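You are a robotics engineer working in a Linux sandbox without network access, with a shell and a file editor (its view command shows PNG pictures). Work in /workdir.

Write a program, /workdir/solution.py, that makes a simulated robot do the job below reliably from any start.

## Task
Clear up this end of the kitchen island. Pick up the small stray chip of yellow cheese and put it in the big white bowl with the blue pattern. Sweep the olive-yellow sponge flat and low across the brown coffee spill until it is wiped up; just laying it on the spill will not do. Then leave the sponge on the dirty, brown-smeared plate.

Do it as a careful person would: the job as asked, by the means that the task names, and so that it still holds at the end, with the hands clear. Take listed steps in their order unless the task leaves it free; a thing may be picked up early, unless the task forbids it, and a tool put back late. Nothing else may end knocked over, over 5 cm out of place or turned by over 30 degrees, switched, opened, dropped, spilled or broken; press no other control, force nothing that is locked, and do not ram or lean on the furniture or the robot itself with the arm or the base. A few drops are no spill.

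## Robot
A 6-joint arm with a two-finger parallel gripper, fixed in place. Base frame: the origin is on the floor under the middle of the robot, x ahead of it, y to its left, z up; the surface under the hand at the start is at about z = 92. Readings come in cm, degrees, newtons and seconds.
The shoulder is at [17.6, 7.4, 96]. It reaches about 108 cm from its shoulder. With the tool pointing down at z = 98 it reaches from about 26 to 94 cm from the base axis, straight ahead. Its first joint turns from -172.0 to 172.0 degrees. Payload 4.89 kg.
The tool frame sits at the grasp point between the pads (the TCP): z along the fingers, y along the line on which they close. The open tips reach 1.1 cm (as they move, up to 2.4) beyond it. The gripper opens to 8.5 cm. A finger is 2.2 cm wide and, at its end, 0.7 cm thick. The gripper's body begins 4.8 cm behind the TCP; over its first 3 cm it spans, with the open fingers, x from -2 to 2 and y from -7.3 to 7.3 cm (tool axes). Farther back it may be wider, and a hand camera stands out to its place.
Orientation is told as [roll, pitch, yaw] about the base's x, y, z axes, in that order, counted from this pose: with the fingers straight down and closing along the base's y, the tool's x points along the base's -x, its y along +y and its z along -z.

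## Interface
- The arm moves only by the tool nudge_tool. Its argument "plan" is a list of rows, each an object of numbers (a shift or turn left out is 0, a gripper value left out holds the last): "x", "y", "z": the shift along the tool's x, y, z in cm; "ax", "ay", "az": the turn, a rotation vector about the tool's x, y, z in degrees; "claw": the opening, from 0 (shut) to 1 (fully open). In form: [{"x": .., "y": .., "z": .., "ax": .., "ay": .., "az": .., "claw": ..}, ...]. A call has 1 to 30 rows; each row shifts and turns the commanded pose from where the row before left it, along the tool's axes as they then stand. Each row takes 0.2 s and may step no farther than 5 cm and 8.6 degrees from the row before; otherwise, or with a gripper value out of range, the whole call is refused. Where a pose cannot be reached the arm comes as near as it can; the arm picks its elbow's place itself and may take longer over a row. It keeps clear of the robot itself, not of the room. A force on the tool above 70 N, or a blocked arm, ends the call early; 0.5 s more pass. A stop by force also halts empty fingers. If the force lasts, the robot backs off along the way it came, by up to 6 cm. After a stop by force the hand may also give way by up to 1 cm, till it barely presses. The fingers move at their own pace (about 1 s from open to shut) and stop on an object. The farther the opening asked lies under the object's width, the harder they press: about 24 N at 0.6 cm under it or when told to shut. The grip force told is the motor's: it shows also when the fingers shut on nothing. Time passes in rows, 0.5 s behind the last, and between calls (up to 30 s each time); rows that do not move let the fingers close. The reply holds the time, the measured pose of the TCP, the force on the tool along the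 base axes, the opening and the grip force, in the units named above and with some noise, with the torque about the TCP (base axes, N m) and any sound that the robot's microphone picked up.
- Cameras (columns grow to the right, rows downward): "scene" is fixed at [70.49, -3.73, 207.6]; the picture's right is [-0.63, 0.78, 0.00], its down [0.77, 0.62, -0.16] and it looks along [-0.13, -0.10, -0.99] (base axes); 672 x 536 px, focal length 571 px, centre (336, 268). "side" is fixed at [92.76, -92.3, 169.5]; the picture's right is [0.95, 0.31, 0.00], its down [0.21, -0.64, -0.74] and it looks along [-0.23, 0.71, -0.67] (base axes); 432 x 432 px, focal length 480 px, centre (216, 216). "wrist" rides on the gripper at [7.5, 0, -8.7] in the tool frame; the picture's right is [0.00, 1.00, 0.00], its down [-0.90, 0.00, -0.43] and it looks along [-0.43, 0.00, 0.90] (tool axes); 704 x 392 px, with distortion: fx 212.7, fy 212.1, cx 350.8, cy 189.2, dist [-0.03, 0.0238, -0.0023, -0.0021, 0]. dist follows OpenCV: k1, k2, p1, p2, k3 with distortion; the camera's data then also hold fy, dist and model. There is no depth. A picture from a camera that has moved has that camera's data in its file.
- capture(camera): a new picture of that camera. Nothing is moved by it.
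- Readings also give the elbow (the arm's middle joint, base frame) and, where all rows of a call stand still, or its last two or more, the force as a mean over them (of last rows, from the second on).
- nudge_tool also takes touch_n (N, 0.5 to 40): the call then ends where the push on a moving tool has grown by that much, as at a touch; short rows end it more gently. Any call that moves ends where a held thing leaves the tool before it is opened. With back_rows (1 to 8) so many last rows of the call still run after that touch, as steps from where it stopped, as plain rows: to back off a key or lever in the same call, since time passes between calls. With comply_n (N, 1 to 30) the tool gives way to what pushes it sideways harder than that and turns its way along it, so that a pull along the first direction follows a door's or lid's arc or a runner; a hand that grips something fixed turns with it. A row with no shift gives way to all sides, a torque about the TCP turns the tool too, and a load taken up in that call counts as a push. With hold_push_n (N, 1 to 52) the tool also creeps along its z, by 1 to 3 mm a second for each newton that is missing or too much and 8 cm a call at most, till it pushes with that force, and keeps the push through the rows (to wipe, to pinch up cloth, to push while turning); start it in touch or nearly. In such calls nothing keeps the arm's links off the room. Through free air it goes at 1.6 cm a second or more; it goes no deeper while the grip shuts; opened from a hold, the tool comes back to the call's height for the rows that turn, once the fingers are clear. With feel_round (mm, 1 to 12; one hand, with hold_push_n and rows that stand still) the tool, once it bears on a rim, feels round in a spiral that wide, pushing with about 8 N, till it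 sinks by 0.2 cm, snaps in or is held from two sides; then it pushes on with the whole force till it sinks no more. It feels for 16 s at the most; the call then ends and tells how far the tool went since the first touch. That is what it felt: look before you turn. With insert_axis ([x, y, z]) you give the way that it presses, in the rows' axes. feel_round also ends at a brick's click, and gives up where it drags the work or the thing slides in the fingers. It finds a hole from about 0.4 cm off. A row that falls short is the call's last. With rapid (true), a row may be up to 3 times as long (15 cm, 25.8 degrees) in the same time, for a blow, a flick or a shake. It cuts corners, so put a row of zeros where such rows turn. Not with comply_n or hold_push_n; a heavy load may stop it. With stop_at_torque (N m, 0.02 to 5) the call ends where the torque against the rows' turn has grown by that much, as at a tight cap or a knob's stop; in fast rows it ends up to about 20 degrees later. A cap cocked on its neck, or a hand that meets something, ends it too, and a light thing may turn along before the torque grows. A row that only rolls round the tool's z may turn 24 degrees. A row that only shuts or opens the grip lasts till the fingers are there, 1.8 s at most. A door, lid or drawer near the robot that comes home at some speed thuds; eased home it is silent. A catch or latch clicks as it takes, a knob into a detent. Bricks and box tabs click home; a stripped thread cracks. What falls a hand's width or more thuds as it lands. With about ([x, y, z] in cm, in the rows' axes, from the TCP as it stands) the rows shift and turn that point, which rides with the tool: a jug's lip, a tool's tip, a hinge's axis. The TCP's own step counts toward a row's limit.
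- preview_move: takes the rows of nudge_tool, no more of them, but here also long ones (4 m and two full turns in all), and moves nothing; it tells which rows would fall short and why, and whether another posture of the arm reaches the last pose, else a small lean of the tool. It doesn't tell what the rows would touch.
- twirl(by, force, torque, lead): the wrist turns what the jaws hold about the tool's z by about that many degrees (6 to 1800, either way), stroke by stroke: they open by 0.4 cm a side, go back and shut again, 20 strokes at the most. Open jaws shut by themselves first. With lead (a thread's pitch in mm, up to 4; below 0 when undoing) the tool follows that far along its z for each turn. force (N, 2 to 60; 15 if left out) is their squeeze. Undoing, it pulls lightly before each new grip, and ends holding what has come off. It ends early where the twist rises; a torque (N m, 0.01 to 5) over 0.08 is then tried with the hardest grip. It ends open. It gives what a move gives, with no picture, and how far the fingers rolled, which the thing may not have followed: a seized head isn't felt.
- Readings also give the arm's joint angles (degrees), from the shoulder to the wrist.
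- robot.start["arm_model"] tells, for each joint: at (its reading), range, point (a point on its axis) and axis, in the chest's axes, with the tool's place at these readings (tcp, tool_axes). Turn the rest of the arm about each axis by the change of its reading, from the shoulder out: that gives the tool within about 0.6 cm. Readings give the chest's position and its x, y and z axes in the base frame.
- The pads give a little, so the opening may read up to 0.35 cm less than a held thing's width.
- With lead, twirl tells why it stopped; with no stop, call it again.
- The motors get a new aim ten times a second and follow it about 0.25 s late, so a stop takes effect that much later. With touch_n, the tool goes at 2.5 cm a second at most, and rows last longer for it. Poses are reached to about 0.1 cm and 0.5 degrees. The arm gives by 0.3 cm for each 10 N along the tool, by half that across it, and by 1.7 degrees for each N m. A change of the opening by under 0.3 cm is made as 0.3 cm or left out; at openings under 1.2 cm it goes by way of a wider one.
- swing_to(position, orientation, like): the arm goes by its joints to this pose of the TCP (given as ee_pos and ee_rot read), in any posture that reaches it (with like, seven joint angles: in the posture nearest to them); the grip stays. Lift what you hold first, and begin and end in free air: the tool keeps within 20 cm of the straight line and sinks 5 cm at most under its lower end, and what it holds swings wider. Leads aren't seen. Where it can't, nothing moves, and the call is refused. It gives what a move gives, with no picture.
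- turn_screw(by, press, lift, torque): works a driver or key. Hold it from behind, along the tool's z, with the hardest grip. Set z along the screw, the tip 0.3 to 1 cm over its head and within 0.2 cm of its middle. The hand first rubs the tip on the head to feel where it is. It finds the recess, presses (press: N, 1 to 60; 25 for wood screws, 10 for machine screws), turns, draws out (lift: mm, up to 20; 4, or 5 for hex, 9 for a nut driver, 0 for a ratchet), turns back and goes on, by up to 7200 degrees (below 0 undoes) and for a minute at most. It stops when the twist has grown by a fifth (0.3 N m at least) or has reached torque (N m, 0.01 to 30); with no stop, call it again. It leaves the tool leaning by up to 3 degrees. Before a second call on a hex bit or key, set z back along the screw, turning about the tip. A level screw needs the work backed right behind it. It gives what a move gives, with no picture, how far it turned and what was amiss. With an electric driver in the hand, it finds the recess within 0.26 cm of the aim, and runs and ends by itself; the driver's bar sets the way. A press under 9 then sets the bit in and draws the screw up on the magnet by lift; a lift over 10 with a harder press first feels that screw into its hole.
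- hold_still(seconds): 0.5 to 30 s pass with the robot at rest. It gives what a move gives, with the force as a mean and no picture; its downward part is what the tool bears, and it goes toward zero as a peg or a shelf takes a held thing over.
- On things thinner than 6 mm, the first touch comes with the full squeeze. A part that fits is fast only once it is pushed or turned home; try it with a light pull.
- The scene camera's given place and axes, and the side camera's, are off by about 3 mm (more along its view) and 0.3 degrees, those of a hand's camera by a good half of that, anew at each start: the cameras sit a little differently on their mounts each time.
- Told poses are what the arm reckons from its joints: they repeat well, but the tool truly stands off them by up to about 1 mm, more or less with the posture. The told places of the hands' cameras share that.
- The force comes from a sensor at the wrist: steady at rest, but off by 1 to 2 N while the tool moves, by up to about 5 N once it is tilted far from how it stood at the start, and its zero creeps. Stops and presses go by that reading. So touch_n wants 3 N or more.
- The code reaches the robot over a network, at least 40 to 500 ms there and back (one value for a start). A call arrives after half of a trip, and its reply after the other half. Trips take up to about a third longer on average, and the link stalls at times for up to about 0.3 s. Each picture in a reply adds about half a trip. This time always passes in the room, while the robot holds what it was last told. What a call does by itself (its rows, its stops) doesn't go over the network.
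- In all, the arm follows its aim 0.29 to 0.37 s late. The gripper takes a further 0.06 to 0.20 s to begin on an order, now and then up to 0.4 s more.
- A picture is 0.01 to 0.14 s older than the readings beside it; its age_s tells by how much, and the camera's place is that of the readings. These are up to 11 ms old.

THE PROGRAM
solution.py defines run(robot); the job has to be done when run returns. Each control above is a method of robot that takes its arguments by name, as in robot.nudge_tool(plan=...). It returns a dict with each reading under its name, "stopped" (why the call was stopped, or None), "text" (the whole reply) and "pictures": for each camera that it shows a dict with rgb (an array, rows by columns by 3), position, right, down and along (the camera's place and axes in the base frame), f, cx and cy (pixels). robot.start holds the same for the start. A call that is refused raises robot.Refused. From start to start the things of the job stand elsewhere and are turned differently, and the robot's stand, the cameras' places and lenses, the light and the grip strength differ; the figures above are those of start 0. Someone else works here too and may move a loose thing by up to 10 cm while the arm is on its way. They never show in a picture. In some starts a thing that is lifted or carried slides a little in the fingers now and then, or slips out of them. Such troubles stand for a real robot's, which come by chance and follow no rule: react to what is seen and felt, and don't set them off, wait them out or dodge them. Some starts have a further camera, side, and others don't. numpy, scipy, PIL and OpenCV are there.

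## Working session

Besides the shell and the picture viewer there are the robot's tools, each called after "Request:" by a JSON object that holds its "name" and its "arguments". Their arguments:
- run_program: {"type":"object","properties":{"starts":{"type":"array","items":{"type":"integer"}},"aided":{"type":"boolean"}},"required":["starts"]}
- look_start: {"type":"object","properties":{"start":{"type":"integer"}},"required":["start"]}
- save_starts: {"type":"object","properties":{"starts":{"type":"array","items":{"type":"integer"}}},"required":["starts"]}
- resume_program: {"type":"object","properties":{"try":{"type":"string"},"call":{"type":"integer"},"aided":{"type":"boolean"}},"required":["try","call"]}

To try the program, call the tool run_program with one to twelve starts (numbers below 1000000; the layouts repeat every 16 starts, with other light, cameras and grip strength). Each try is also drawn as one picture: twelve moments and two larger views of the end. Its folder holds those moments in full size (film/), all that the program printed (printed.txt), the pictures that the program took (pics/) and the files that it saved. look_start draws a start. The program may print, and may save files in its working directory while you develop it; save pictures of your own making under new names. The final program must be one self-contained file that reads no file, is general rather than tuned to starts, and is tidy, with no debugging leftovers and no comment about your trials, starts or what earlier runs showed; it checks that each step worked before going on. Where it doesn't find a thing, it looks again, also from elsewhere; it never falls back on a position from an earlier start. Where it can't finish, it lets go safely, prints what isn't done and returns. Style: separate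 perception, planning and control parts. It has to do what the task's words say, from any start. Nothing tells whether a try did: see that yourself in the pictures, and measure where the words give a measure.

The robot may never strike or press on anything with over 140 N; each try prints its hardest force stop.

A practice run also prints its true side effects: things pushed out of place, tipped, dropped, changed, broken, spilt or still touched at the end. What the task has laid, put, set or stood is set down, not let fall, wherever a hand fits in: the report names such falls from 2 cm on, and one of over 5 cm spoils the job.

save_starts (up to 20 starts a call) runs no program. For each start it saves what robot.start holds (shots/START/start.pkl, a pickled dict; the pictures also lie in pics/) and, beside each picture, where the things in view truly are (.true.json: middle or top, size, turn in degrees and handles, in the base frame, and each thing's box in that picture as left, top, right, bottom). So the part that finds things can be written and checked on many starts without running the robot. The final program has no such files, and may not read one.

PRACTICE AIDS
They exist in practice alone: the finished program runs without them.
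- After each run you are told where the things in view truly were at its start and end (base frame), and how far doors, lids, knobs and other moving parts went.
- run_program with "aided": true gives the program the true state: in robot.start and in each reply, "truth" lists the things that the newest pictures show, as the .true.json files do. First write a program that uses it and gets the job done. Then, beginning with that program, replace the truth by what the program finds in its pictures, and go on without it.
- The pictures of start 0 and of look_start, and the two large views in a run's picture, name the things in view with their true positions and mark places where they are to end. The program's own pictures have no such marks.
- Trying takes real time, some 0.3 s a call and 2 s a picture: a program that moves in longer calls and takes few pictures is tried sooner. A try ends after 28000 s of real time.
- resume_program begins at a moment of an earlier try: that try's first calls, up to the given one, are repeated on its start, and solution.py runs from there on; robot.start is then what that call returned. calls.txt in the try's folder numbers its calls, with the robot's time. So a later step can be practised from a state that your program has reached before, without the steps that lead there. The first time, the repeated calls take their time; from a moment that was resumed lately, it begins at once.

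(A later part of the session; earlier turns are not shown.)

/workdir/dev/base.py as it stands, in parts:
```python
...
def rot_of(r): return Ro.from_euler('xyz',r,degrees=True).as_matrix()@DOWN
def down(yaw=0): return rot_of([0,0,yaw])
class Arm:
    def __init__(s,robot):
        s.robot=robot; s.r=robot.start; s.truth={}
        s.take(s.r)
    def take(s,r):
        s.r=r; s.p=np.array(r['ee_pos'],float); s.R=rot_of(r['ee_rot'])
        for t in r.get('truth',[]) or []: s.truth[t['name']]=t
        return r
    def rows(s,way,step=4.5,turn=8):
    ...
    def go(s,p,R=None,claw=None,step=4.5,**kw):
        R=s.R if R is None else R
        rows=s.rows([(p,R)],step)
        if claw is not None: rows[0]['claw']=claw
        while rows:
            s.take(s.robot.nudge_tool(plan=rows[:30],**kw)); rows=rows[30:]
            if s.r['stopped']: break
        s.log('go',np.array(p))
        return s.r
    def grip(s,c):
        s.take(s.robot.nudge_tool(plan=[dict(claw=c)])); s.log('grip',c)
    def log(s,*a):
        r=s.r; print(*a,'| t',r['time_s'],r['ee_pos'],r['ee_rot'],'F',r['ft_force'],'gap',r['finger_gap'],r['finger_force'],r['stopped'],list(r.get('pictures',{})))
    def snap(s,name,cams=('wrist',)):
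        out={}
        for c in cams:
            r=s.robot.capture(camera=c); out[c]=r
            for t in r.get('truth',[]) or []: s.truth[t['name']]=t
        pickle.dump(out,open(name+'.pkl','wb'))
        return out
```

```bash
cd /workdir; cut -c1-330 runs/004_start10/printed.txt | head -120; ls runs/004_start10 runs/004_start10/*/; head -20 runs/004_start10/calls.txt
```

```text
[{'name': 'hard cheese', 'centre': [52.7, -50.7, 93.0], 'size': [2.6, 2.4, 2.0], 'yaw': -179.0, 'tilt': 0, 'foot_top_z': [92.0, 94.0]}, {'name': 'patterned bowl', 'centre': [82.1, -37.7, 96.3], 'size': [24.0, 24.0, 8.7], 'yaw': 77.0, 'tilt': 0, 'foot_top_z': [92.0, 100.7]}, {'name': 'sponge', 'centre': [65.0, 0.0, 93.6], 'corner
{'stopped': None, 'text': 'taken', 'taken': '', 'truth': [{'name': 'hard cheese', 'centre': [52.7, -50.7, 93.0], 'size': [2.6, 2.4, 2.0], 'yaw': -179.0, 'tilt': 0, 'foot_top_z': [92.0, 94.0]}, {'name': 'patterned bowl', 'centre': [82.1, -37.7, 96.3], 'size': [24.0, 24.0, 8.7], 'yaw': 77.0, 'tilt': 0, 'foot_top_z': [92.0, 100.7]}
go [ 52.7 -50.7 112. ] | t 2.1 [52.71, -50.62, 111.98] [-0.1, 0.1, 0.0] F [0.2, 0.1, 0.0] gap 8.53 0.0 None []
time_s: 2.1
ee_pos: [52.71, -50.62, 111.98]
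ee_rot: [-0.1, 0.1, 0.0]
ft_force: [0.2, 0.1, 0.0]
wrist_torque: [-0.02, 0.02, 0.01]
finger_gap: 8.53
finger_force: 0.0
joint angles: [-58.5, 25.7, 0.0, 61.5, 87.2, 90.2, -58.4]
elbow: [16.2, -15.32, 134.3]
joints allow a turn about the tool's z of: [230.0, -110.0]
chest position: [-0.01, 0.0, 96.0]
chest axes: [[1.0, 0.0001, 0.0], [-0.0001, 1.0, 0.0], [0.0, 0.0, 1.0]]
dict_keys(['stopped', 'text', 'time_s', 'ee_pos', 'ee_rot', 'ft_force', 'wrist_torque', 'finger_gap', 'finger_force', 'joint angles', 'elbow', "joints allow a turn about the tool's z of", 'chest position', 'chest axes', 'truth', 'pictures'])
{'stopped': None, 'text': 'would fall short: row 1 (row 1: joint 3 at its end (1 is at the shoulder); short by 41.7 cm and 0.0 degrees; no clear posture reaches the last pose from here)', 'would fall short': 'row 1 (row 1: joint 3 at its end (1 is at the shoulder); short by 41.7 cm and 0.0 degrees; no clear posture reaches the l
go [ 60. -30. 100.] | t 4.1 [60.05, -30.02, 100.11] [-0.2, 0.1, 0.0] F [-0.1, -0.2, 0.0] gap 8.53 0.1 None []
grip 1 | t 5.1 [60.05, -30.02, 100.11] [-0.1, 0.0, 0.0] F [0.0, -0.8, 0.3] gap 8.53 0.0 None []
go [ 60.  -30.   95.5] | t 6.3 [59.98, -29.95, 95.51] [0.0, 0.0, 0.0] F [0.5, -0.1, 0.6] gap 8.53 0.1 None []
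go [ 60. -30.  92.] | t 9.7 [60.02, -30.02, 93.11] [0.0, 0.0, 0.0] F [0.1, -0.2, 0.9] gap 8.53 0.1 stopped in row 14: the force on the tool changed by as much as was asked; the commanded pose now lies on the row's line, as far along as the tool got []
time_s: 9.7
ee_pos: [60.02, -30.02, 93.11]
ee_rot: [0.0, 0.0, 0.0]
ft_force: [0.1, -0.2, 0.9]
wrist_torque: [0.03, 0.01, 0.03]
finger_gap: 8.53
finger_force: 0.1
joint angles: [-41.6, 21.5, 0.0, 96.2, 117.7, 90.0, -41.5]
elbow: [18.08, -9.8, 135.5]
joints allow a turn about the tool's z of: [210.0, -130.0]
chest position: [-0.02, 0.0, 96.0]
chest axes: [[1.0, 0.0, 0.0], [0.0, 1.0, 0.0], [0.0, 0.0, 1.0]]
stopped in row 14: the force on the tool changed by as much as was asked; the commanded pose now lies on the row's line, as far along as the tool got
still | t 10.8 [60.02, -30.02, 93.11] [-0.1, 0.0, 0.0] F [0.0, 0.0, 0.8] gap 8.53 0.3 None []
up3 | t 11.7 [60.01, -29.97, 96.09] [-0.1, 0.0, 0.0] F [0.3, 0.4, -0.9] gap 8.53 0.1 None []
grip 0.6 | t 13.3 [60.01, -29.98, 96.1] [-0.1, 0.0, 0.0] F [0.2, 0.6, -0.6] gap 5.12 0.1 None []
go [ 60.  -30.   95.5] | t 14.2 [60.01, -29.99, 95.53] [-0.1, 0.0, 0.0] F [0.0, -0.2, -0.1] gap 5.12 0.1 None []
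go [ 60. -30.  92.] | t 16.7 [60.02, -30.01, 94.11] [0.0, 0.0, 0.0] F [0.2, -0.3, 1.4] gap 5.12 0.0 stopped in row 10: the force on the tool changed by as much as was asked; the commanded pose now lies on the row's line, as far along as the tool got []
time_s: 16.7
ee_pos: [60.02, -30.01, 94.11]
ee_rot: [0.0, 0.0, 0.0]
ft_force: [0.2, -0.3, 1.4]
wrist_torque: [0.04, 0.04, 0.01]
finger_gap: 5.12
finger_force: 0.0
joint angles: [-41.6, 20.9, 0.0, 95.4, 116.4, 90.0, -41.5]
elbow: [17.8, -9.51, 135.67]
joints allow a turn about the tool's z of: [210.0, -130.0]
chest position: [-0.02, 0.0, 96.0]
chest axes: [[1.0, 0.0, 0.0], [0.0, 1.0, 0.0], [0.0, 0.0, 1.0]]
stopped in row 10: the force on the tool changed by as much as was asked; the commanded pose now lies on the row's line, as far along as the tool got
still | t 17.8 [60.02, -30.0, 94.11] [-0.1, 0.0, 0.0] F [0.3, 0.1, 0.9] gap 5.12 0.1 None []
up3 | t 18.7 [59.99, -30.01, 97.1] [0.2, -0.1, 0.0] F [-0.2, -0.3, -0.6] gap 5.12 0.0 None []
grip 0.28 | t 20.3 [60.0, -30.01, 97.11] [0.3, -0.1, 0.0] F [0.0, -0.3, -0.8] gap 2.44 0.1 None []
go [ 60.  -30.   95.5] | t 21.2 [60.03, -30.01, 95.49] [0.3, -0.1, 0.0] F [0.6, 0.2, -0.1] gap 2.44 0.0 None []
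go [ 60. -30.  92.] | t 23.4 [60.03, -29.98, 94.43] [0.2, -0.1, 0.0] F [0.0, 0.3, 0.9] gap 2.44 0.0 stopped in row 8: the force on the tool changed by as much as was asked; the commanded pose now lies on the row's line, as far along as the tool got []
time_s: 23.4
ee_pos: [60.03, -29.98, 94.43]
ee_rot: [0.2, -0.1, 0.0]
ft_force: [0.0, 0.3, 0.9]
wrist_torque: [-0.04, 0.0, 0.0]
finger_gap: 2.44
finger_force: 0.0
joint angles: [-41.7, 20.8, 0.0, 95.1, 115.7, 89.8, -41.6]
elbow: [17.69, -9.5, 135.7]
joints allow a turn about the tool's z of: [210.0, -130.0]
chest position: [-0.02, 0.0, 96.0]
chest axes: [[1.0, 0.0, 0.0], [0.0, 1.0, 0.0], [0.0, 0.0, 1.0]]
stopped in row 8: the force on the tool changed by as much as was asked; the commanded pose now lies on the row's line, as far along as the tool got
still | t 24.5 [60.03, -29.98, 94.43] [0.3, -0.1, 0.0] F [0.0, 0.3, 0.9] gap 2.44 0.1 None []
up3 | t 25.5 [60.0, -30.01, 97.43] [0.3, -0.1, 0.0] F [0.4, 0.2, -0.1] gap 2.44 0.0 None []
grip 0 | t 26.8 [60.01, -30.01, 97.45] [0.3, -0.1, 0.0] F [0.3, 0.2, -0.3] gap 0.0 29.5 None []
go [ 60.  -30.   95.5] | t 27.8 [60.02, -30.01, 95.51] [0.3, -0.1, 0.0] F [0.1, -0.2, 0.6] gap 0.0 29.6 None []
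go [ 60. -30.  92.] | t 30.0 [60.0, -30.01, 94.41] [0.3, -0.1, 0.0] F [-0.1, 0.3, 1.2] gap 0.0 30.5 stopped in row 8: the force on the tool changed by as much as was asked; the commanded pose now lies on the row's line, as far along as the tool got []
time_s: 30.0
ee_pos: [60.0, -30.01, 94.41]
ee_rot: [0.3, -0.1, 0.0]
ft_force: [-0.1, 0.3, 1.2]
wrist_torque: [-0.05, -0.01, 0.02]
finger_gap: 0.0
finger_force: 30.5
joint angles: [-41.7, 20.8, 0.0, 95.1, 115.7, 89.7, -41.7]
elbow: [17.69, -9.49, 135.71]
joints allow a turn about the tool's z of: [210.0, -130.0]
chest position: [-0.02, 0.0, 96.0]
chest axes: [[1.0, 0.0, 0.0], [0.0, 1.0, 0.0], [0.0, 0.0, 1.0]]
stopped in row 8: the force on the tool changed by as much as was asked; the commanded pose now lies on the row's line, as far along as the tool got
still | t 31.1 [60.0, -30.01, 94.41] [0.3, -0.1, 0.0] F [0.0, 0.2, 1.0] gap 0.0 29.9 None []
up3 | t 32.0 [59.98, -29.97, 97.39] [0.3, -0.1, 0.0] F [-0.2, -0.3, -0.5] gap 0.0 29.8 None []
go [ 60. -30. 110.] | t 33.4 [59.97, -29.99, 110.0] [0.2, -0.1, 0.0] F [0.2, 0.0, -0.3] gap 0.0 29.7 None []
go [ 82.1 -37.7 110. ] | t 35.4 [80.65, -37.2, 109.96] [0.0, -0.2, -24.4] F [0.0, 0.1, 0.2] gap 0.0 30.0 None []
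go [ 82.1 -37.7  97.5] | t 36.8 [82.07, -37.66, 97.55] [0.0, -0.1, -25.6] F [0.3, -0.5, 0.3] gap 0.0 29.8 None []
go [ 82.1 -37.7  93.5] | t 40.6 [82.1, -37.67, 95.03] [0.0, -0.2, -25.6] F [-0.1, -0.3, 1.1] gap 0.0 30.9 stopped in row 16: the force on the tool changed by as much as was asked; the commanded pose now lies on the row's line, as far along as the tool got []
bowl 0 | t 41.7 [82.09, -37.66, 95.03] [0.0, -0.2, -25.6] F [0.1, -0.1, 0.8] gap 0.0 30.0 None []
go [ 82.1 -37.7  98.5] | t 42.7 [82.09, -37.7, 98.44] [-0.1, 0.2, -26.0] F [0.4, -0.2, -0.2] gap 0.0 29.9 None []
go [ 80.3  -36.83  97.5 ] | t 43.6 [80.33, -36.89, 97.52] [0.1, 0.2, -26.0] F [0.1, -0.4, 0.4] gap 0.0 29.5 None []
go [ 80.3  -36.83  93.5 ] | t 47.3 [80.33, -36.87, 95.02] [0.1, 0.2, -26.0] F [0.4, -0.5, 0.7] gap 0.0 30.5 stopped in row 16: the force on the tool changed by as much as was asked; the commanded pose now lies on the row's line, as far along as the tool got []
bowl 2 | t 48.4 [80.33, -36.87, 95.02] [0.1, 0.2, -26.0] F [0.3, -0.4, 0.2] gap 0.0 30.4 None []
go [ 80.3  -36.83  98.5 ] | t 49.4 [80.24, -36.78, 98.56] [-0.1, -0.6, -25.6] F [0.3, -0.1, -0.1] gap 0.0 29.8 None []
go [ 78.95 -36.17  97.5 ] | t 50.3 [78.98, -36.22, 97.45] [0.1, 0.1, -26.0] F [0.3, 0.0, 0.1] gap 0.0 29.5 None []
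go [ 78.95 -36.17  93.5 ] | t 53.8 [78.94, -36.14, 95.02] [0.1, 0.2, -26.0] F [0.4, 0.0, 0.6] gap 0.0 30.1 stopped in row 14: the force on the tool changed by as much as was asked; the commanded pose now lies on the row's line, as far along as the tool got []
bowl 3.5 | t 54.8 [78.94, -36.14, 95.02] [0.1, 0.2, -26.0] F [0.2, -0.1, 0.5] gap 0.0 30.4 None []
go [ 78.95 -36.17  98.5 ] | t 55.8 [78.96, -36.23, 98.53] [0.0, 0.1, -25.5] F [0.4, -0.3, -0.1] gap 0.0 29.8 None []
go [ 77.6  -35.52  98.4 ] | t 56.8 [77.59, -35.51, 98.41] [-0.4, -0.1, -26.0] F [0.1, -0.1, -0.1] gap 0.0 30.0 None []
go [ 77.6  -35.52  94.4 ] | t 60.1 [77.64, -35.53, 96.21] [0.1, 0.2, -26.0] F [0.5, -0.6, 1.0] gap 0.0 30.0 stopped in row 14: the force on the tool changed by as much as was asked; the commanded pose now lies on the row's line, as far along as the tool got []
bowl 5 | t 61.2 [77.63, -35.52, 96.22] [0.1, 0.2, -26.0] F [0.2, -0.1, 0.8] gap 0.0 30.5 None []
go [ 77.6  -35.52  99.4 ] | t 62.2 [77.56, -35.53, 99.46] [-0.1, -0.6, -25.6] F [-0.3, -0.2, -0.3] gap 0.0 30.0 None []
go [ 76.25 -34.87  99.75] | t 63.1 [76.22, -34.85, 99.69] [0.1, 0.1, -26.0] F [0.4, -0.3, 0.4] gap 0.0 30.1 None []
go [ 76.25 -34.87  95.75] | t 66.5 [76.27, -34.89, 97.4] [0.1, 0.2, -26.0] F [0.7, -0.6, 0.9] gap 0.0 29.6 stopped in row 14: the force on the tool changed by as much as was asked; the commanded pose now lies on the row's line, as far along as the tool got []
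bowl 6.5 | t 67.6 [76.25, -34.87, 97.43] [0.1, 0.2, -26.0] F [0.2, -0.1, 0.5] gap 0.0 29.9 None []
go [ 76.25 -34.87 100.75] | t 68.6 [76.23, -34.87, 100.7] [0.0, 0.1, -25.5] F [0.0, -0.4, -0.4] gap 0.0 30.3 None []
go [ 74.9  -34.21 101.1 ] | t 69.7 [74.9, -34.19, 101.17] [0.1, 0.2, -26.1] F [0.7, -0.3, -0.3] gap 0.0 30.3 None []
go [ 74.9  -34.21  97.1 ] | t 73.3 [74.98, -34.25, 98.66] [0.1, 0.2, -26.0] F [0.8, -0.6, 0.4] gap 0.0 30.2 stopped in row 15: the force on the tool changed by as much as was asked; the commanded pose now lies on the row's line, as far along as the tool got []
bowl 8 | t 74.4 [74.97, -34.24, 98.7] [0.1, 0.2, -26.0] F [0.3, -0.1, 0.3] gap 0.0 29.8 None []
go [ 74.9  -34.21 102.1 ] | t 75.4 [74.88, -34.14, 102.15] [-0.4, -0.3, -25.6] F [0.2, 0.1, 0.0] gap 0.0 29.4 None []
go [ 74.   -33.78 102.  ] | t 76.3 [73.98, -33.73, 101.9] [0.1, -0.1, -26.0] F [0.4, -0.2, 0.0] gap 0.0 29.4 None []
go [ 74.   -33.78  98.  ] | t 78.7 [74.03, -33.78, 100.78] [0.0, -0.1, -26.0] F [1.2, -0.6, 0.1] gap 0.0 29.7 stopped in row 9: the force on the tool changed by as much as was asked; the commanded pose now lies on the row's line, as far along as the tool got []
bowl 9 | t 79.8 [74.02, -33.77, 100.81] [0.0, -0.1, -26.0] F [0.5, -0.1, 0.5] gap 0.0 30.3 None []
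go [ 74.   -33.78 103.  ] | t 80.7 [73.92, -33.79, 102.98] [0.0, -0.1, -26.0] F [0.0, -0.2, -0.7] gap 0.0 30.0 None []
runs/004_start10:
calls.txt
film
film.png
pics
printed.txt
solution.py

runs/004_start10/film/:
00_0s.png
01_5s.png
02_17s.png
03_23s.png
04_35s.png
05_47s.png
06_60s.png
07_73s.png
08_85s.png
09_91s.png
10_103s.png
11_112s.png

runs/004_start10/pics/:
000_scene.json
000_scene.png
000_side.json
000_side.png
000_wrist.json
000_wrist.png
001_scene.json
001_scene.png
1 0.1 s capture
2 2.1 s nudge_tool
3 2.2 s preview_move
4 4.1 s nudge_tool
5 5.1 s nudge_tool
6 6.3 s nudge_tool
7 9.7 s nudge_tool
8 10.8 s hold_still
9 11.7 s nudge_tool
10 13.3 s nudge_tool
11 14.2 s nudge_tool
12 16.7 s nudge_tool
13 17.8 s hold_still
14 18.7 s nudge_tool
15 20.3 s nudge_tool
16 21.2 s nudge_tool
17 23.4 s nudge_tool
18 24.5 s hold_still
19 25.5 s nudge_tool
20 26.8 s nudge_tool
```

View /workdir/runs/004_start10/film.png

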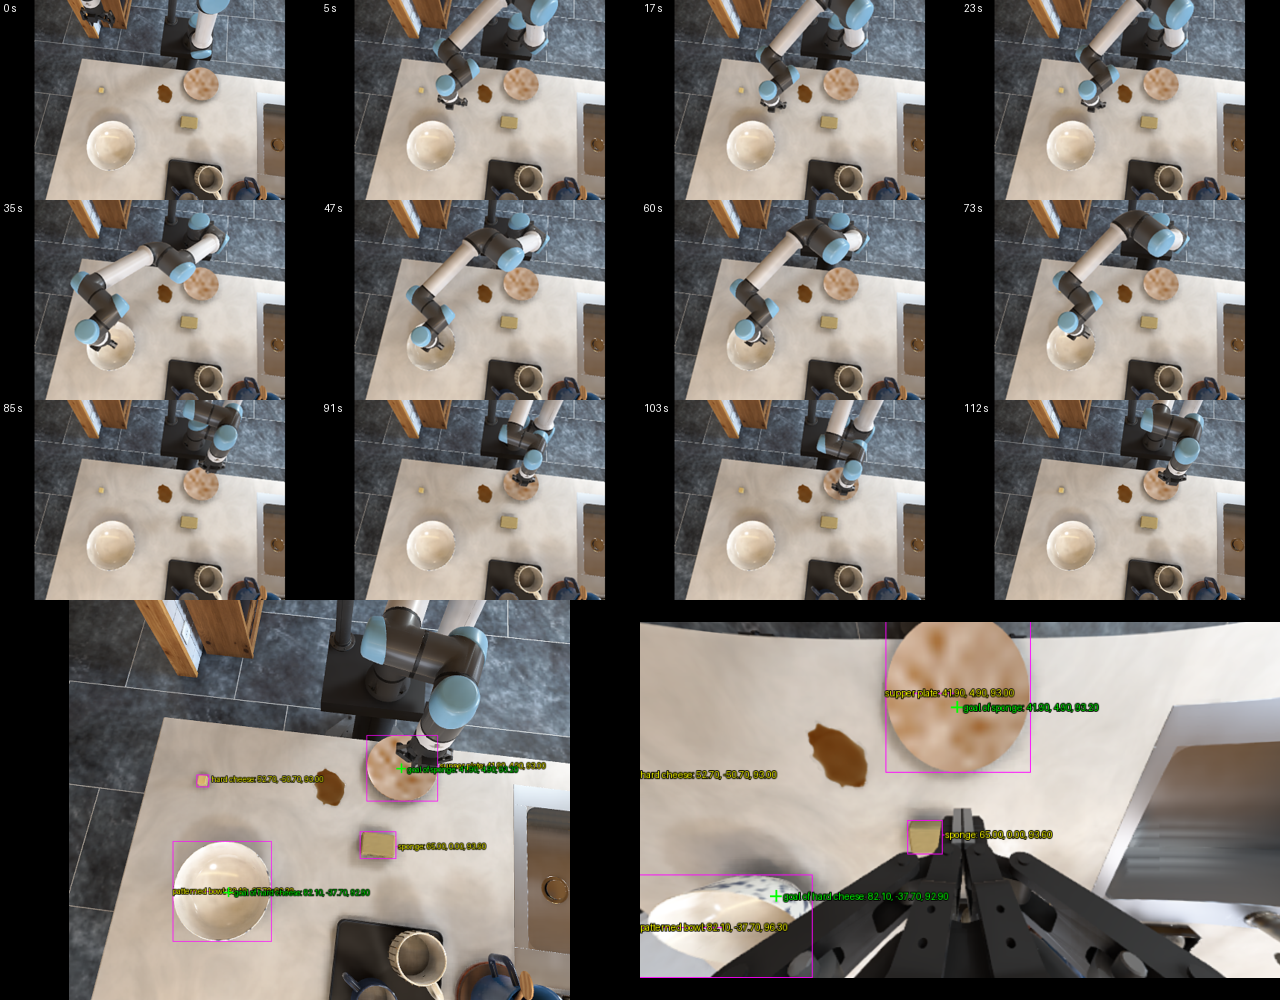

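```bash
cd /workdir; python3 - <<'E'
s=open('dev/base.py').read()
s=s.replace("""        s.take(s.r)
    def take(s,r):
        s.r=r; s.p=np.array(r['ee_pos'],float); s.R=rot_of(r['ee_rot'])
""","""        s.p=np.array(s.r['ee_pos'],float); s.R=rot_of(s.r['ee_rot']); s.take(s.r)
    def take(s,r):
        s.r=r; s.mp=np.array(r['ee_pos'],float); s.mR=rot_of(r['ee_rot'])
        if r['stopped'] or np.linalg.norm(s.mp-s.p)>0.7: s.p=s.mp
        if np.degrees(Ro.from_matrix(s.mR.T@s.R).magnitude())>2: s.R=s.mR
""")
s=s.replace("""        while rows:
""","""        s.p=np.array(p,float); s.R=R
        while rows:
""").replace("s.take(s.robot.nudge_tool(plan=rows[:30],**kw)); rows=rows[30:]\n            if s.r['stopped']: break\n","r=s.robot.nudge_tool(plan=rows[:30],**kw); rows=rows[30:]\n            if r['stopped']: break\n        s.take(r)\n")
s=s.replace("r['stopped'],list(r.get('pictures',{})))","r['wrist_torque'],str(r['stopped'])[:60])")
s+='''
def ground(p,uv,z):
    d=np.array(p['along'])+np.array(p['right'])*(uv[0]-p['cx'])/p['f']+np.array(p['down'])*(uv[1]-p['cy'])/p['f']
    return np.array(p['position'])+d*(z-p['position'][2])/d[2]
'''
open('dev/base.py','w').write(s)
E
cat dev/base.py > solution.py; cat >> solution.py <<'E'
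def run(robot):
    a=Arm(robot); T=a.truth
    sp=np.array(T['sponge']['centre']); pl=np.array(T['supper plate']['centre'])
    spill=ground(robot.start['pictures']['scene'],(349,251),92); print(spill)
    R=down(90)
    a.go([spill[0],spill[1],110],R); a.snap('spill0')
    a.go([sp[0],sp[1],108],R,claw=0.88); a.snap('hover')
    a.go([sp[0],sp[1],101],R); a.snap('hover2')
    a.go([sp[0],sp[1],95.2],R); a.snap('at')
    for g in (5.6,5.2,4.8,4.4):
        a.grip(g/8.5)
    a.snap('held',('wrist','side')); print(T['sponge'])
    a.go([sp[0],sp[1],101],R); a.take(robot.hold_still(seconds=0.5)); a.log('lifted'); a.snap('lifted',('wrist','side')); print(T['sponge'])
    s0=spill+[9,0,0]
    a.go([s0[0],s0[1],101],R); a.go([s0[0],s0[1],96],R)
    for z in (95.4,95.2,95.0,94.8):
        a.go([s0[0],s0[1],z],R); a.take(robot.hold_still(seconds=0.5)); a.log('press')
    a.snap('pressed',('wrist','side')); print(T['sponge'])
    for k in range(4):
        a.go([s0[0]-4*(k+1),s0[1],94.8],R,step=1.0); a.snap('w%d'%k,('wrist','side')); print(T['sponge'])
    a.go([a.p[0],a.p[1],105],R); a.go([spill[0],spill[1],110],R); a.snap('after',('wrist','side','scene'))
    a.go([pl[0],pl[1],110],R); a.snap('plate',('wrist','scene'))
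    a.go([pl[0],pl[1],97.5],R); a.go([pl[0],pl[1],95],R,step=0.2,touch_n=3); a.grip(0.88); a.go([pl[0],pl[1],115],R); a.snap('end',('wrist','scene')); print(T['sponge'])
E
```

```text
(no output)
```

Request:
{"name": "run_program", "arguments": {"starts": [10], "aided": true}}

```text
start 10: the program ran to its end; ended at 47 s after 56 calls; force stops 0; side effects: none; picture: runs/005_start10/film.png
truly, at the start (base frame, cm): hard cheese middle [52.7, -50.7, 93.0], turned -179.0 degrees; patterned bowl middle [82.1, -37.7, 96.3], turned 77.0 degrees; sponge middle [65.0, 0.0, 93.6]; supper plate middle [41.9, 4.9, 93.0], turned -88.0 degrees
truly, at the end (base frame, cm): hard cheese middle [52.7, -50.7, 93.0], turned -179.0 degrees; patterned bowl middle [82.1, -37.7, 96.3], turned 77.0 degrees; sponge middle [41.9, 4.9, 94.5]; supper plate middle [41.9, 4.9, 93.0], turned -88.0 degrees
1, -0.1, 89.9] F [-0.6, 0.6, 6.3] gap 4.45 6.5 [-0.03, 0.0, 0.03] None
{'name': 'sponge', 'centre': [58.8, -14.8, 93.5], 'corners': [[55.9, -19.1, 93.2], [61.6, -19.1, 93.2], [61.6, -10.6, 92.9], [55.9, -10.5, 92.9]], 'top_z': 95.2}
go [ 54.71 -14.81  94.8 ] | t 29.0 [54.88, -14.74, 95.06] [-0.4, -0.1, 89.8] F [3.6, -0.3, 5.2] gap 4.45 6.4 [0.04, 0.05, 0.02] None
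{'name': 'sponge', 'centre': [55.1, -14.8, 93.5], 'corners': [[52.2, -19.0, 94.1], [57.9, -19.0, 93.3], [57.9, -10.6, 93.0], [52.3, -10.6, 93.8]], 'top_z': 95.2}
go [ 50.71 -14.81  94.8 ] | t 30.8 [50.92, -14.78, 95.05] [-0.4, -0.1, 89.9] F [3.4, 0.1, 5.4] gap 4.45 6.3 [0.01, 0.0, 0.01] None
{'name': 'sponge', 'centre': [51.1, -14.8, 93.5], 'corners': [[48.3, -19.1, 94.1], [54.0, -19.1, 93.3], [54.0, -10.6, 93.0], [48.3, -10.6, 93.8]], 'top_z': 95.2}
go [ 46.71 -14.81  94.8 ] | t 32.6 [46.91, -14.77, 94.99] [-0.4, -0.1, 89.9] F [3.3, -0.1, 5.6] gap 4.45 6.2 [0.05, -0.08, 0.02] None
{'name': 'sponge', 'centre': [47.1, -14.8, 93.5], 'corners': [[44.2, -19.0, 94.1], [50.0, -19.0, 93.3], [50.0, -10.6, 93.0], [44.3, -10.6, 93.8]], 'top_z': 95.2}
go [ 42.71 -14.81  94.8 ] | t 34.5 [42.94, -14.73, 95.0] [-0.3, -0.1, 89.8] F [3.6, -0.1, 5.2] gap 4.45 6.0 [0.01, 0.0, 0.0] None
{'name': 'sponge', 'centre': [43.1, -14.8, 93.5], 'corners': [[40.3, -19.0, 94.1], [46.0, -19.0, 93.3], [46.0, -10.6, 93.0], [40.3, -10.6, 93.8]], 'top_z': 95.2}
go [ 42.71 -14.81 105.  ] | t 36.0 [42.73, -14.79, 104.97] [-0.1, 0.0, 89.9] F [0.4, -0.1, -0.8] gap 4.39 4.3 [0.01, 0.06, 0.0] None
go [ 49.71 -14.81 110.  ] | t 37.2 [49.73, -14.74, 110.01] [0.1, -0.1, 89.9] F [0.1, -0.2, -0.5] gap 4.39 5.1 [0.03, 0.0, 0.0] None
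go [ 41.9   4.9 110. ] | t 39.3 [41.94, 4.91, 110.02] [-0.1, 0.0, 89.9] F [0.1, -0.4, -0.4] gap 4.39 4.5 [0.08, 0.0, 0.01] None
go [41.9  4.9 97.5] | t 41.0 [41.92, 4.95, 97.57] [0.1, -0.2, 89.9] F [0.5, -0.4, -0.1] gap 4.39 5.0 [0.05, 0.08, 0.01] None
go [41.9  4.9 95. ] | t 43.3 [41.94, 4.94, 96.4] [0.0, -0.1, 89.9] F [0.1, 0.0, 1.5] gap 4.39 5.1 [0.01, 0.02, 0.02] stopped in row 9: the force on the tool changed by as much a
grip 0.88 | t 44.8 [41.94, 4.94, 96.41] [0.0, -0.1, 89.9] F [0.4, 0.0, -0.2] gap 7.51 0.1 [0.0, 0.04, 0.03] None
go [ 41.9   4.9 115. ] | t 46.6 [41.85, 4.85, 114.93] [-0.1, -0.1, 89.8] F [-0.1, -0.5, 0.0] gap 7.51 0.3 [0.08, -0.01, 0.0] None
{'name': 'sponge', 'centre': [41.9, 4.9, 94.5], 'corners': [[39.1, 0.6, 94.1], [44.7, 0.6, 95.2], [44.7, 9.2, 93.8], [39.1, 9.2, 94.9]], 'top_z': 96.1}
```

```bash
cd /workdir; cut -c1-230 runs/005_start10/printed.txt | head -22; ls runs/005_start10; cat > tmp/pk.py <<'E'
import pickle,sys,numpy as np,cv2
from PIL import Image
def tile(ims,out,cols=3,scale=1):
    h=max(i.shape[0] for i in ims);w=max(i.shape[1] for i in ims)
    rows=(len(ims)+cols-1)//cols
    M=np.zeros((rows*h,cols*w,3),np.uint8)
    for k,i in enumerate(ims):
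        if i.ndim==2: i=np.dstack([i]*3)
        M[k//cols*h:k//cols*h+i.shape[0],k%cols*w:k%cols*w+i.shape[1]]=i
    M=cv2.resize(M,None,fx=scale,fy=scale,interpolation=cv2.INTER_AREA if scale<1 else cv2.INTER_CUBIC)
    Image.fromarray(M).save(out)
def pic(run,name,cam='wrist'):
    return pickle.load(open(f'{run}/{name}.pkl','rb'))[cam]['pictures'][cam]
def lab(im,t):
    im=np.ascontiguousarray(im).copy(); cv2.putText(im,str(t),(5,22),0,0.7,(255,0,0),2); return im
E
python3 -c "
import sys; sys.path.insert(0,'tmp')
from pk import *
r='runs/005_start10'
tile([lab(pic(r,n)['rgb'],n) for n in 'spill0 hover hover2 at held lifted pressed w0 w1 w3 after plate'.split()],'tmp/a.png',3,0.8)
tile([lab(pic(r,n,'side')['rgb'][170:360,130:320],n) for n in 'held lifted pressed w0 w1 w2 w3 after'.split()],'tmp/b.png',4,2)
"
```

```text
[ 49.71 -14.81  92.  ]
go [ 49.71 -14.81 110.  ] | t 3.1 [49.73, -14.72, 110.0] [0.3, 0.2, 89.8] F [0.2, -0.2, 0.0] gap 8.53 0.0 [0.03, 0.0, 0.02] None
go [ 65.   0. 108.] | t 5.0 [65.07, 0.08, 107.97] [0.4, 0.2, 89.8] F [0.2, 0.0, 0.1] gap 7.51 0.0 [-0.01, 0.02, 0.02] None
go [ 65.   0. 101.] | t 6.3 [65.02, 0.03, 101.01] [0.3, 0.0, 89.8] F [0.2, 0.3, 0.2] gap 7.51 0.0 [-0.04, 0.01, 0.02] None
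go [65.   0.  95.2] | t 7.6 [65.06, 0.05, 95.24] [0.2, 0.1, 89.8] F [0.5, 0.0, 0.3] gap 7.51 0.1 [-0.01, 0.06, 0.02] None
grip 0.6588235294117647 | t 9.1 [65.05, 0.05, 95.25] [0.2, 0.1, 89.8] F [0.4, -0.1, 1.2] gap 5.67 2.3 [-0.01, 0.07, 0.02] None
grip 0.611764705882353 | t 10.2 [65.04, 0.04, 95.3] [0.2, 0.1, 89.8] F [0.3, 0.0, 2.0] gap 5.15 4.1 [0.0, 0.05, 0.02] None
grip 0.5647058823529412 | t 12.1 [65.04, 0.03, 95.29] [0.2, 0.1, 89.8] F [0.2, -0.1, 2.9] gap 4.89 4.2 [0.01, 0.03, 0.01] None
grip 0.5176470588235295 | t 13.4 [65.05, 0.03, 95.33] [0.1, 0.1, 89.8] F [0.2, -0.1, 3.7] gap 4.45 6.0 [0.02, 0.05, 0.02] None
{'name': 'sponge', 'centre': [65.0, 0.0, 93.6], 'corners': [[62.2, -4.3, 93.2], [67.8, -4.3, 93.2], [67.9, 4.2, 92.9], [62.2, 4.2, 92.9]], 'top_z': 95.2}
go [ 65.   0. 101.] | t 14.8 [65.03, 0.02, 101.01] [0.1, 0.1, 89.8] F [-0.1, 0.4, -1.0] gap 4.39 4.7 [-0.05, -0.01, 0.01] None
lifted | t 15.9 [65.03, 0.01, 101.0] [0.2, 0.1, 89.8] F [0.1, 0.6, -1.1] gap 4.39 5.1 [-0.08, 0.02, 0.01] None
{'name': 'sponge', 'centre': [65.0, 0.0, 98.9], 'corners': [[62.2, -4.2, 98.6], [67.9, -4.2, 98.6], [67.9, 4.2, 98.3], [62.2, 4.2, 98.2]], 'top_z': 100.6}
go [ 58.71 -14.81 101.  ] | t 17.9 [58.69, -14.73, 101.01] [-0.1, -0.3, 89.9] F [-0.3, 0.5, -0.1] gap 4.39 4.7 [-0.06, -0.03, 0.01] None
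go [ 58.71 -14.81  96.  ] | t 19.0 [58.73, -14.75, 96.0] [0.0, -0.1, 89.9] F [0.2, 0.0, 0.0] gap 4.39 4.6 [0.0, 0.03, 0.02] None
go [ 58.71 -14.81  95.4 ] | t 20.0 [58.73, -14.75, 95.49] [0.0, -0.1, 89.9] F [-0.3, 0.1, 2.7] gap 4.39 5.2 [-0.02, -0.02, 0.02] None
press | t 21.1 [58.72, -14.75, 95.46] [0.0, -0.1, 89.9] F [-0.1, 0.1, 2.6] gap 4.39 5.5 [-0.02, -0.01, 0.01] None
go [ 58.71 -14.81  95.2 ] | t 22.0 [58.75, -14.76, 95.35] [-0.1, -0.1, 89.9] F [-0.4, 0.1, 3.9] gap 4.45 6.2 [-0.01, -0.03, 0.01] None
press | t 23.1 [58.75, -14.76, 95.34] [-0.1, -0.1, 89.9] F [-0.5, 0.3, 3.9] gap 4.45 6.1 [-0.04, -0.04, 0.02] None
go [ 58.71 -14.81  95.  ] | t 24.1 [58.79, -14.78, 95.22] [-0.1, -0.1, 89.9] F [-0.7, 0.4, 5.1] gap 4.45 6.1 [-0.03, -0.03, 0.02] None
press | t 25.1 [58.79, -14.78, 95.2] [-0.1, -0.1, 89.9] F [-0.7, 0.3, 5.1] gap 4.45 5.7 [0.0, -0.04, 0.02] None
go [ 58.71 -14.81  94.8 ] | t 26.1 [58.83, -14.78, 95.08] [-0.1, -0.1, 89.9] F [-1.1, 0.8, 6.5] gap 4.45 7.0 [-0.06, -0.05, 0.02] None
after.pkl
at.pkl
calls.txt
end.pkl
film
film.png
held.pkl
hover.pkl
hover2.pkl
lifted.pkl
pics
plate.pkl
pressed.pkl
printed.txt
solution.py
spill0.pkl
w0.pkl
w1.pkl
w2.pkl
w3.pkl
```

View /workdir/tmp/a.png

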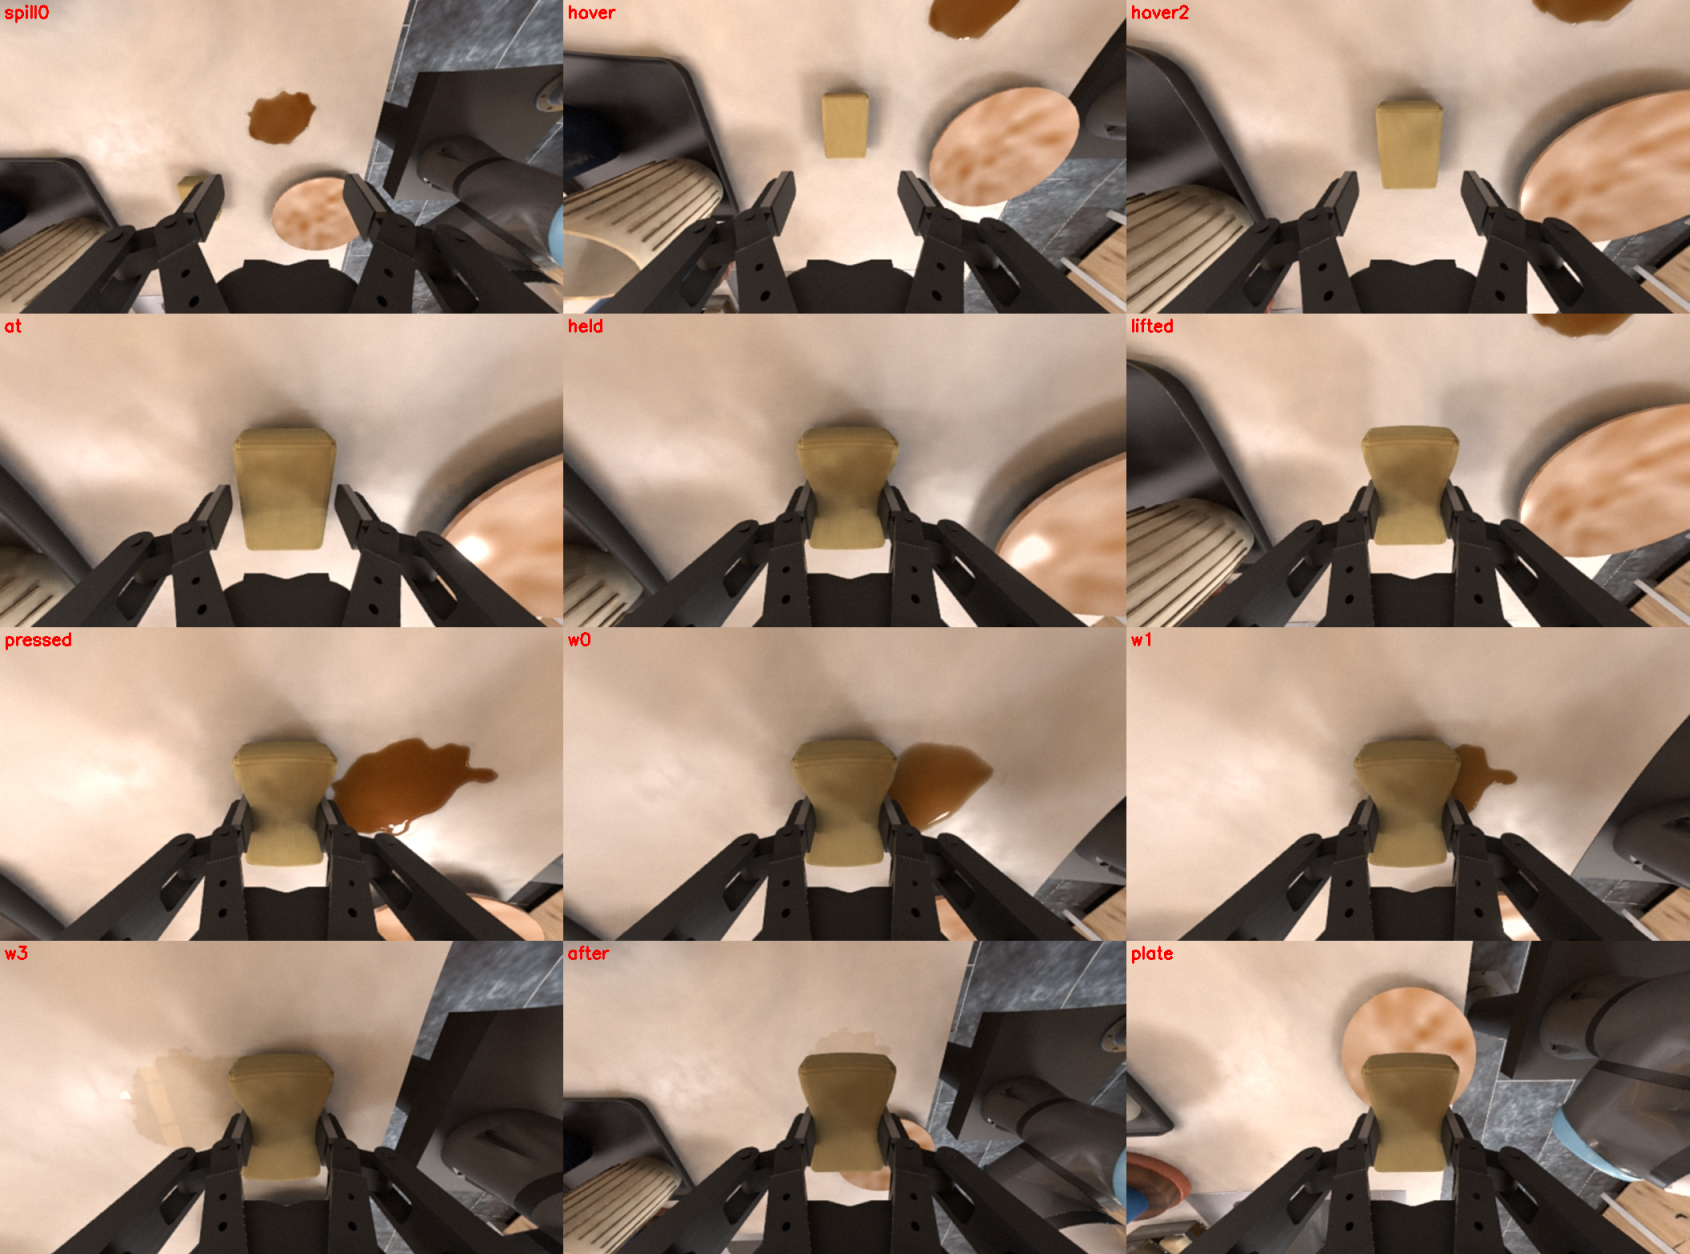

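View /workdir/tmp/b.png

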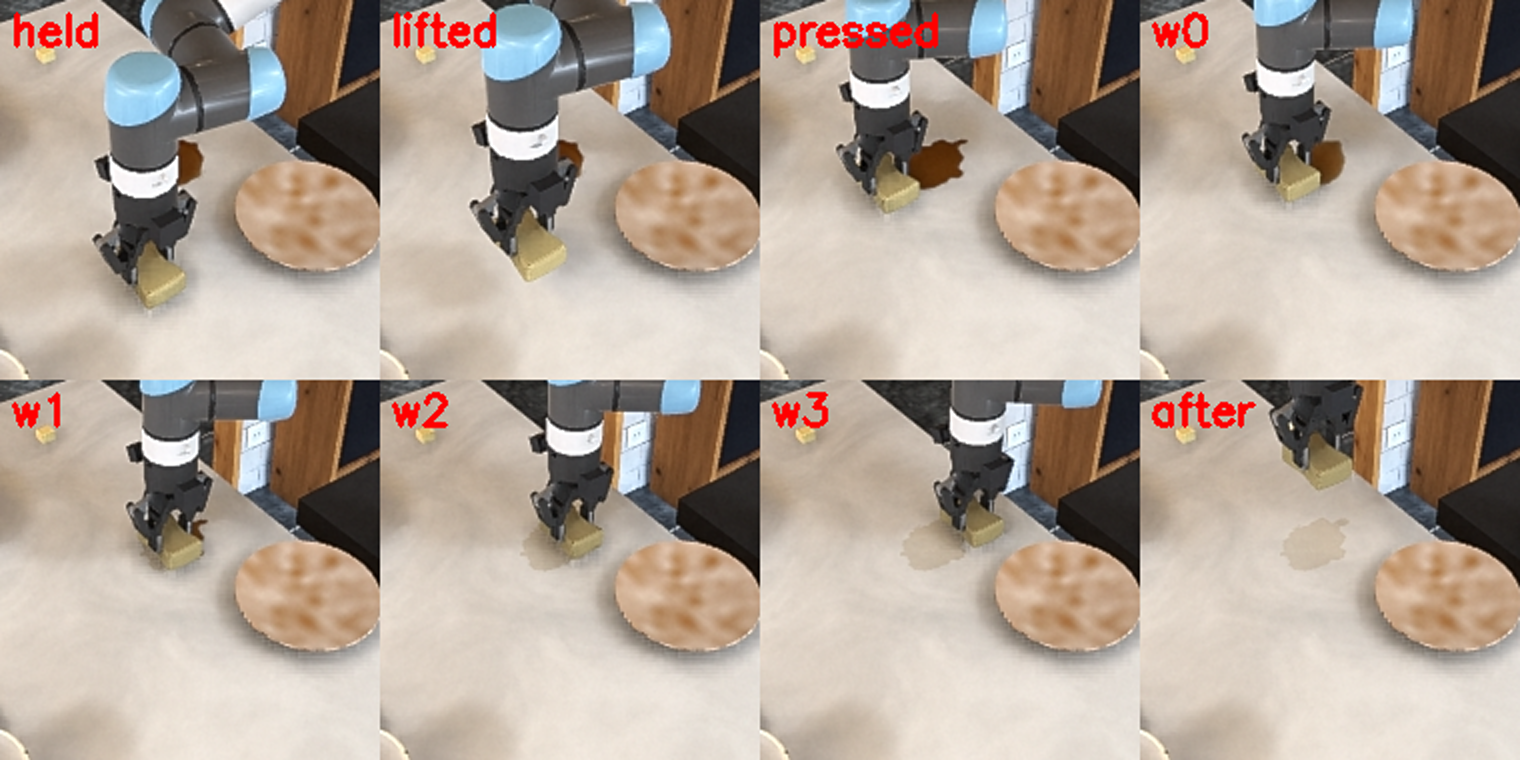

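```bash
cd /workdir; cat dev/base.py > solution.py; cat >> solution.py <<'E'
def run(robot):
    a=Arm(robot); T=a.truth
    sp=np.array(T['sponge']['centre']); pl=np.array(T['supper plate']['centre']); b=np.array(T['patterned bowl']['centre'])
    spill=ground(robot.start['pictures']['scene'],(349,251),92); print(spill)
    R=down(90)
    a.go([sp[0],sp[1],108],R,claw=0.88)
    a.go([sp[0],sp[1],95.3],R)
    a.grip(4.0/8.5)
    a.go([sp[0],sp[1],101],R)
    x,y=spill[:2]
    def look(n):
        a.go([a.p[0],a.p[1],100],R); a.go([x,y+7,103],R); a.snap(n,('wrist','side'))
    look('l0')
    def stroke(dy,z=95.0):
        a.go([x+9,y+dy,100],R); a.go([x+9,y+dy,z],R); a.go([x-8,y+dy,z],R,step=1.2); a.go([x+9,y+dy,z],R,step=1.2); print(T['sponge'])
    stroke(-4); look('l1')
    stroke(0); look('l2')
    stroke(2); look('l3')
    stroke(0); stroke(-2); look('l4')
    robot.hold_still(seconds=30); a.snap('l5',('wrist','side'))
    a.go([pl[0],pl[1],105],R)
    a.go([pl[0],pl[1],97.5],R); a.go([pl[0],pl[1],95],R,step=0.2,touch_n=3); a.grip(0.88); a.go([pl[0],pl[1],115],R)
    a.go([x,y+7,115],R); a.snap('l6',('wrist','side','scene'))
    # rim envelope
    a.grip(2.4/8.5)
    u=b[:2]-[6,0]; u/=np.linalg.norm(u); az=np.degrees(np.arctan2(u[1],u[0]))
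    a.go([70,-32,115],down(az)); a.go([70,-32,115],down(az-90)); a.go([70,-32,115],down(az-170))
    for th in (30,40,50):
        R=Ro.from_rotvec(np.radians(th)*np.array([u[1],-u[0],0])).as_matrix()@down(az-170)
        for d in (-2,0,2,4,6):
            xy=b[:2]-u*d
            tip=lambda z: np.array([*xy,z])-R[:,2]*1.7
            a.go(tip(105),R)
            if d==0: a.snap('tilt%d'%th,('wrist','side','scene'))
            a.go(tip(101 if d>3 else 99.5),R); a.go(tip(93),R,step=0.25,touch_n=2.5)
            print('RIM',th,d,'z',(a.mp+R[:,2]*1.7),a.r['ft_force'],a.r['wrist_torque'],a.r['joint angles'])
            a.go(tip(105),R)
    a.snap('end',('scene',)); print(T)
E
```

```text
(no output)
```

Request:
{"name": "run_program", "arguments": {"starts": [10], "aided": true}}

```text
start 10: the program ran to its end; ended at 237 s after 130 calls; force stops 0; side effects: none; picture: runs/006_start10/film.png
truly, at the start (base frame, cm): hard cheese middle [52.7, -50.7, 93.0], turned -179.0 degrees; patterned bowl middle [82.1, -37.7, 96.3], turned 77.0 degrees; sponge middle [65.0, 0.0, 93.6]; supper plate middle [41.9, 4.9, 93.0], turned -88.0 degrees
truly, at the end (base frame, cm): hard cheese middle [52.7, -50.7, 93.0], turned -179.0 degrees; patterned bowl middle [82.1, -37.7, 96.3], turned 77.0 degrees; sponge middle [41.9, 4.9, 94.5]; supper plate middle [41.9, 4.9, 93.0], turned -88.0 degrees; speckled mug middle [101.5, -0.4, 98.9], turned -125.0 degrees
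02, -0.07] None
go [ 77.35 -35.35  94.09] | t 230.6 [77.35, -35.37, 99.38] [11.4, 48.7, 168.7] F [1.3, -1.4, 0.3] gap 2.37 0.1 [0.06, 0.0, -0.11] stopped in row 13: the force on the tool changed by as much 
RIM 50 4 z [ 78.52 -35.95  98.29] [1.3, -1.4, 0.3] [0.06, 0.0, -0.11] [-39.1, 32.1, 0.0, 96.7, 177.8, 80.3, 161.8]
go [ 77.35 -35.35 106.09] | t 231.8 [77.31, -35.36, 106.11] [11.6, 48.8, 168.9] F [-0.3, 0.2, -1.1] gap 2.37 0.1 [-0.05, -0.15, -0.08] None
go [ 75.56 -34.46 106.09] | t 232.7 [75.52, -34.53, 106.13] [11.6, 48.9, 169.0] F [0.1, 0.2, -0.3] gap 2.37 0.1 [-0.01, -0.03, -0.07] None
go [ 75.56 -34.46 102.09] | t 233.7 [75.49, -34.54, 102.16] [11.6, 48.9, 169.0] F [-0.2, 0.0, 0.1] gap 2.37 0.1 [0.02, -0.01, -0.05] None
go [ 75.56 -34.46  94.09] | t 236.1 [75.47, -34.55, 100.43] [11.5, 48.8, 168.8] F [0.2, -0.8, 0.3] gap 2.37 0.0 [0.02, -0.02, -0.07] stopped in row 9: the force on the tool changed by as much a
RIM 50 6 z [ 76.64 -35.13  99.34] [0.2, -0.8, 0.3] [0.02, -0.02, -0.07] [-39.6, 28.9, 0.0, 100.1, 178.0, 79.9, 161.4]
go [ 75.56 -34.46 106.09] | t 237.3 [75.59, -34.41, 106.16] [11.6, 48.8, 168.9] F [0.1, 0.0, -0.6] gap 2.37 0.1 [-0.03, -0.04, -0.08] None
{'hard cheese': {'name': 'hard cheese', 'centre': [52.7, -50.7, 93.0], 'size': [2.6, 2.4, 2.0], 'yaw': -179.0, 'tilt': 0, 'foot_top_z': [92.0, 94.0]}, 'patterned bowl': {'name': 'patterned bowl', 'centre': [82.1, -37.7, 96.3], 'size': [24.0, 24.0, 8.7], 'yaw': 77.0, 'tilt': 0, 'foot_top_z': [92.0, 100.7]}, 'sponge': {'name': 'sponge', 'centre': [41.9, 4.9, 94.5], 'corners': [[39.1, 0.6, 94.1], [44.7, 0.6, 95.2], [44.7, 9.2, 94.9], [39.1, 9.2, 94.9]], 'top_z': 96.1}, 'supper plate': {'name': 'supper plate', 'centre': [41.9, 4.9, 93.0], 'size': [20.0, 20.0, 2.0], 'yaw': -88.0, 'tilt': 0, 'foot_top_z': [92.0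, 94.0]}, 'ribbed mug': {'name': 'ribbed mug', 'centre': [93.7, 11.9, 98.9], 'size': [16.7, 11.0, 13.0], 'yaw': 35.0, 'tilt': 0, 'foot_top_z': [92.4, 105.4], 'handles': [[99.7, 16.1, 99.0]]}, 'black tray': {'name': 'black tray', 'centre': [97.0, 5.0, 92.8], 'size': [24.0, 27.0, 1.6], 'yaw': 180.0, 'tilt': 0, 'foot_top_z': [92.0, 93.6]}, 'speckled mug': {'name': 'speckled mug', 'centre': [101.5, -0.4, 98.9], 'size': [14.4, 9.5, 13.0], 'yaw': -125.0, 'tilt': 0, 'foot_top_z': [92.4, 105.4], 'handles': [[97.9, -5.5, 99.0]]}, 'wooden cooking spoon': {'name': 'wooden cooking spoon', 'centre': [97.4, 28.6, 109.7], 'size': [14.4, 1.7, 27.4], 'yaw': -155.0, 'tilt': 1, 'foot_top_z': [95.8, 123.5]}}
```

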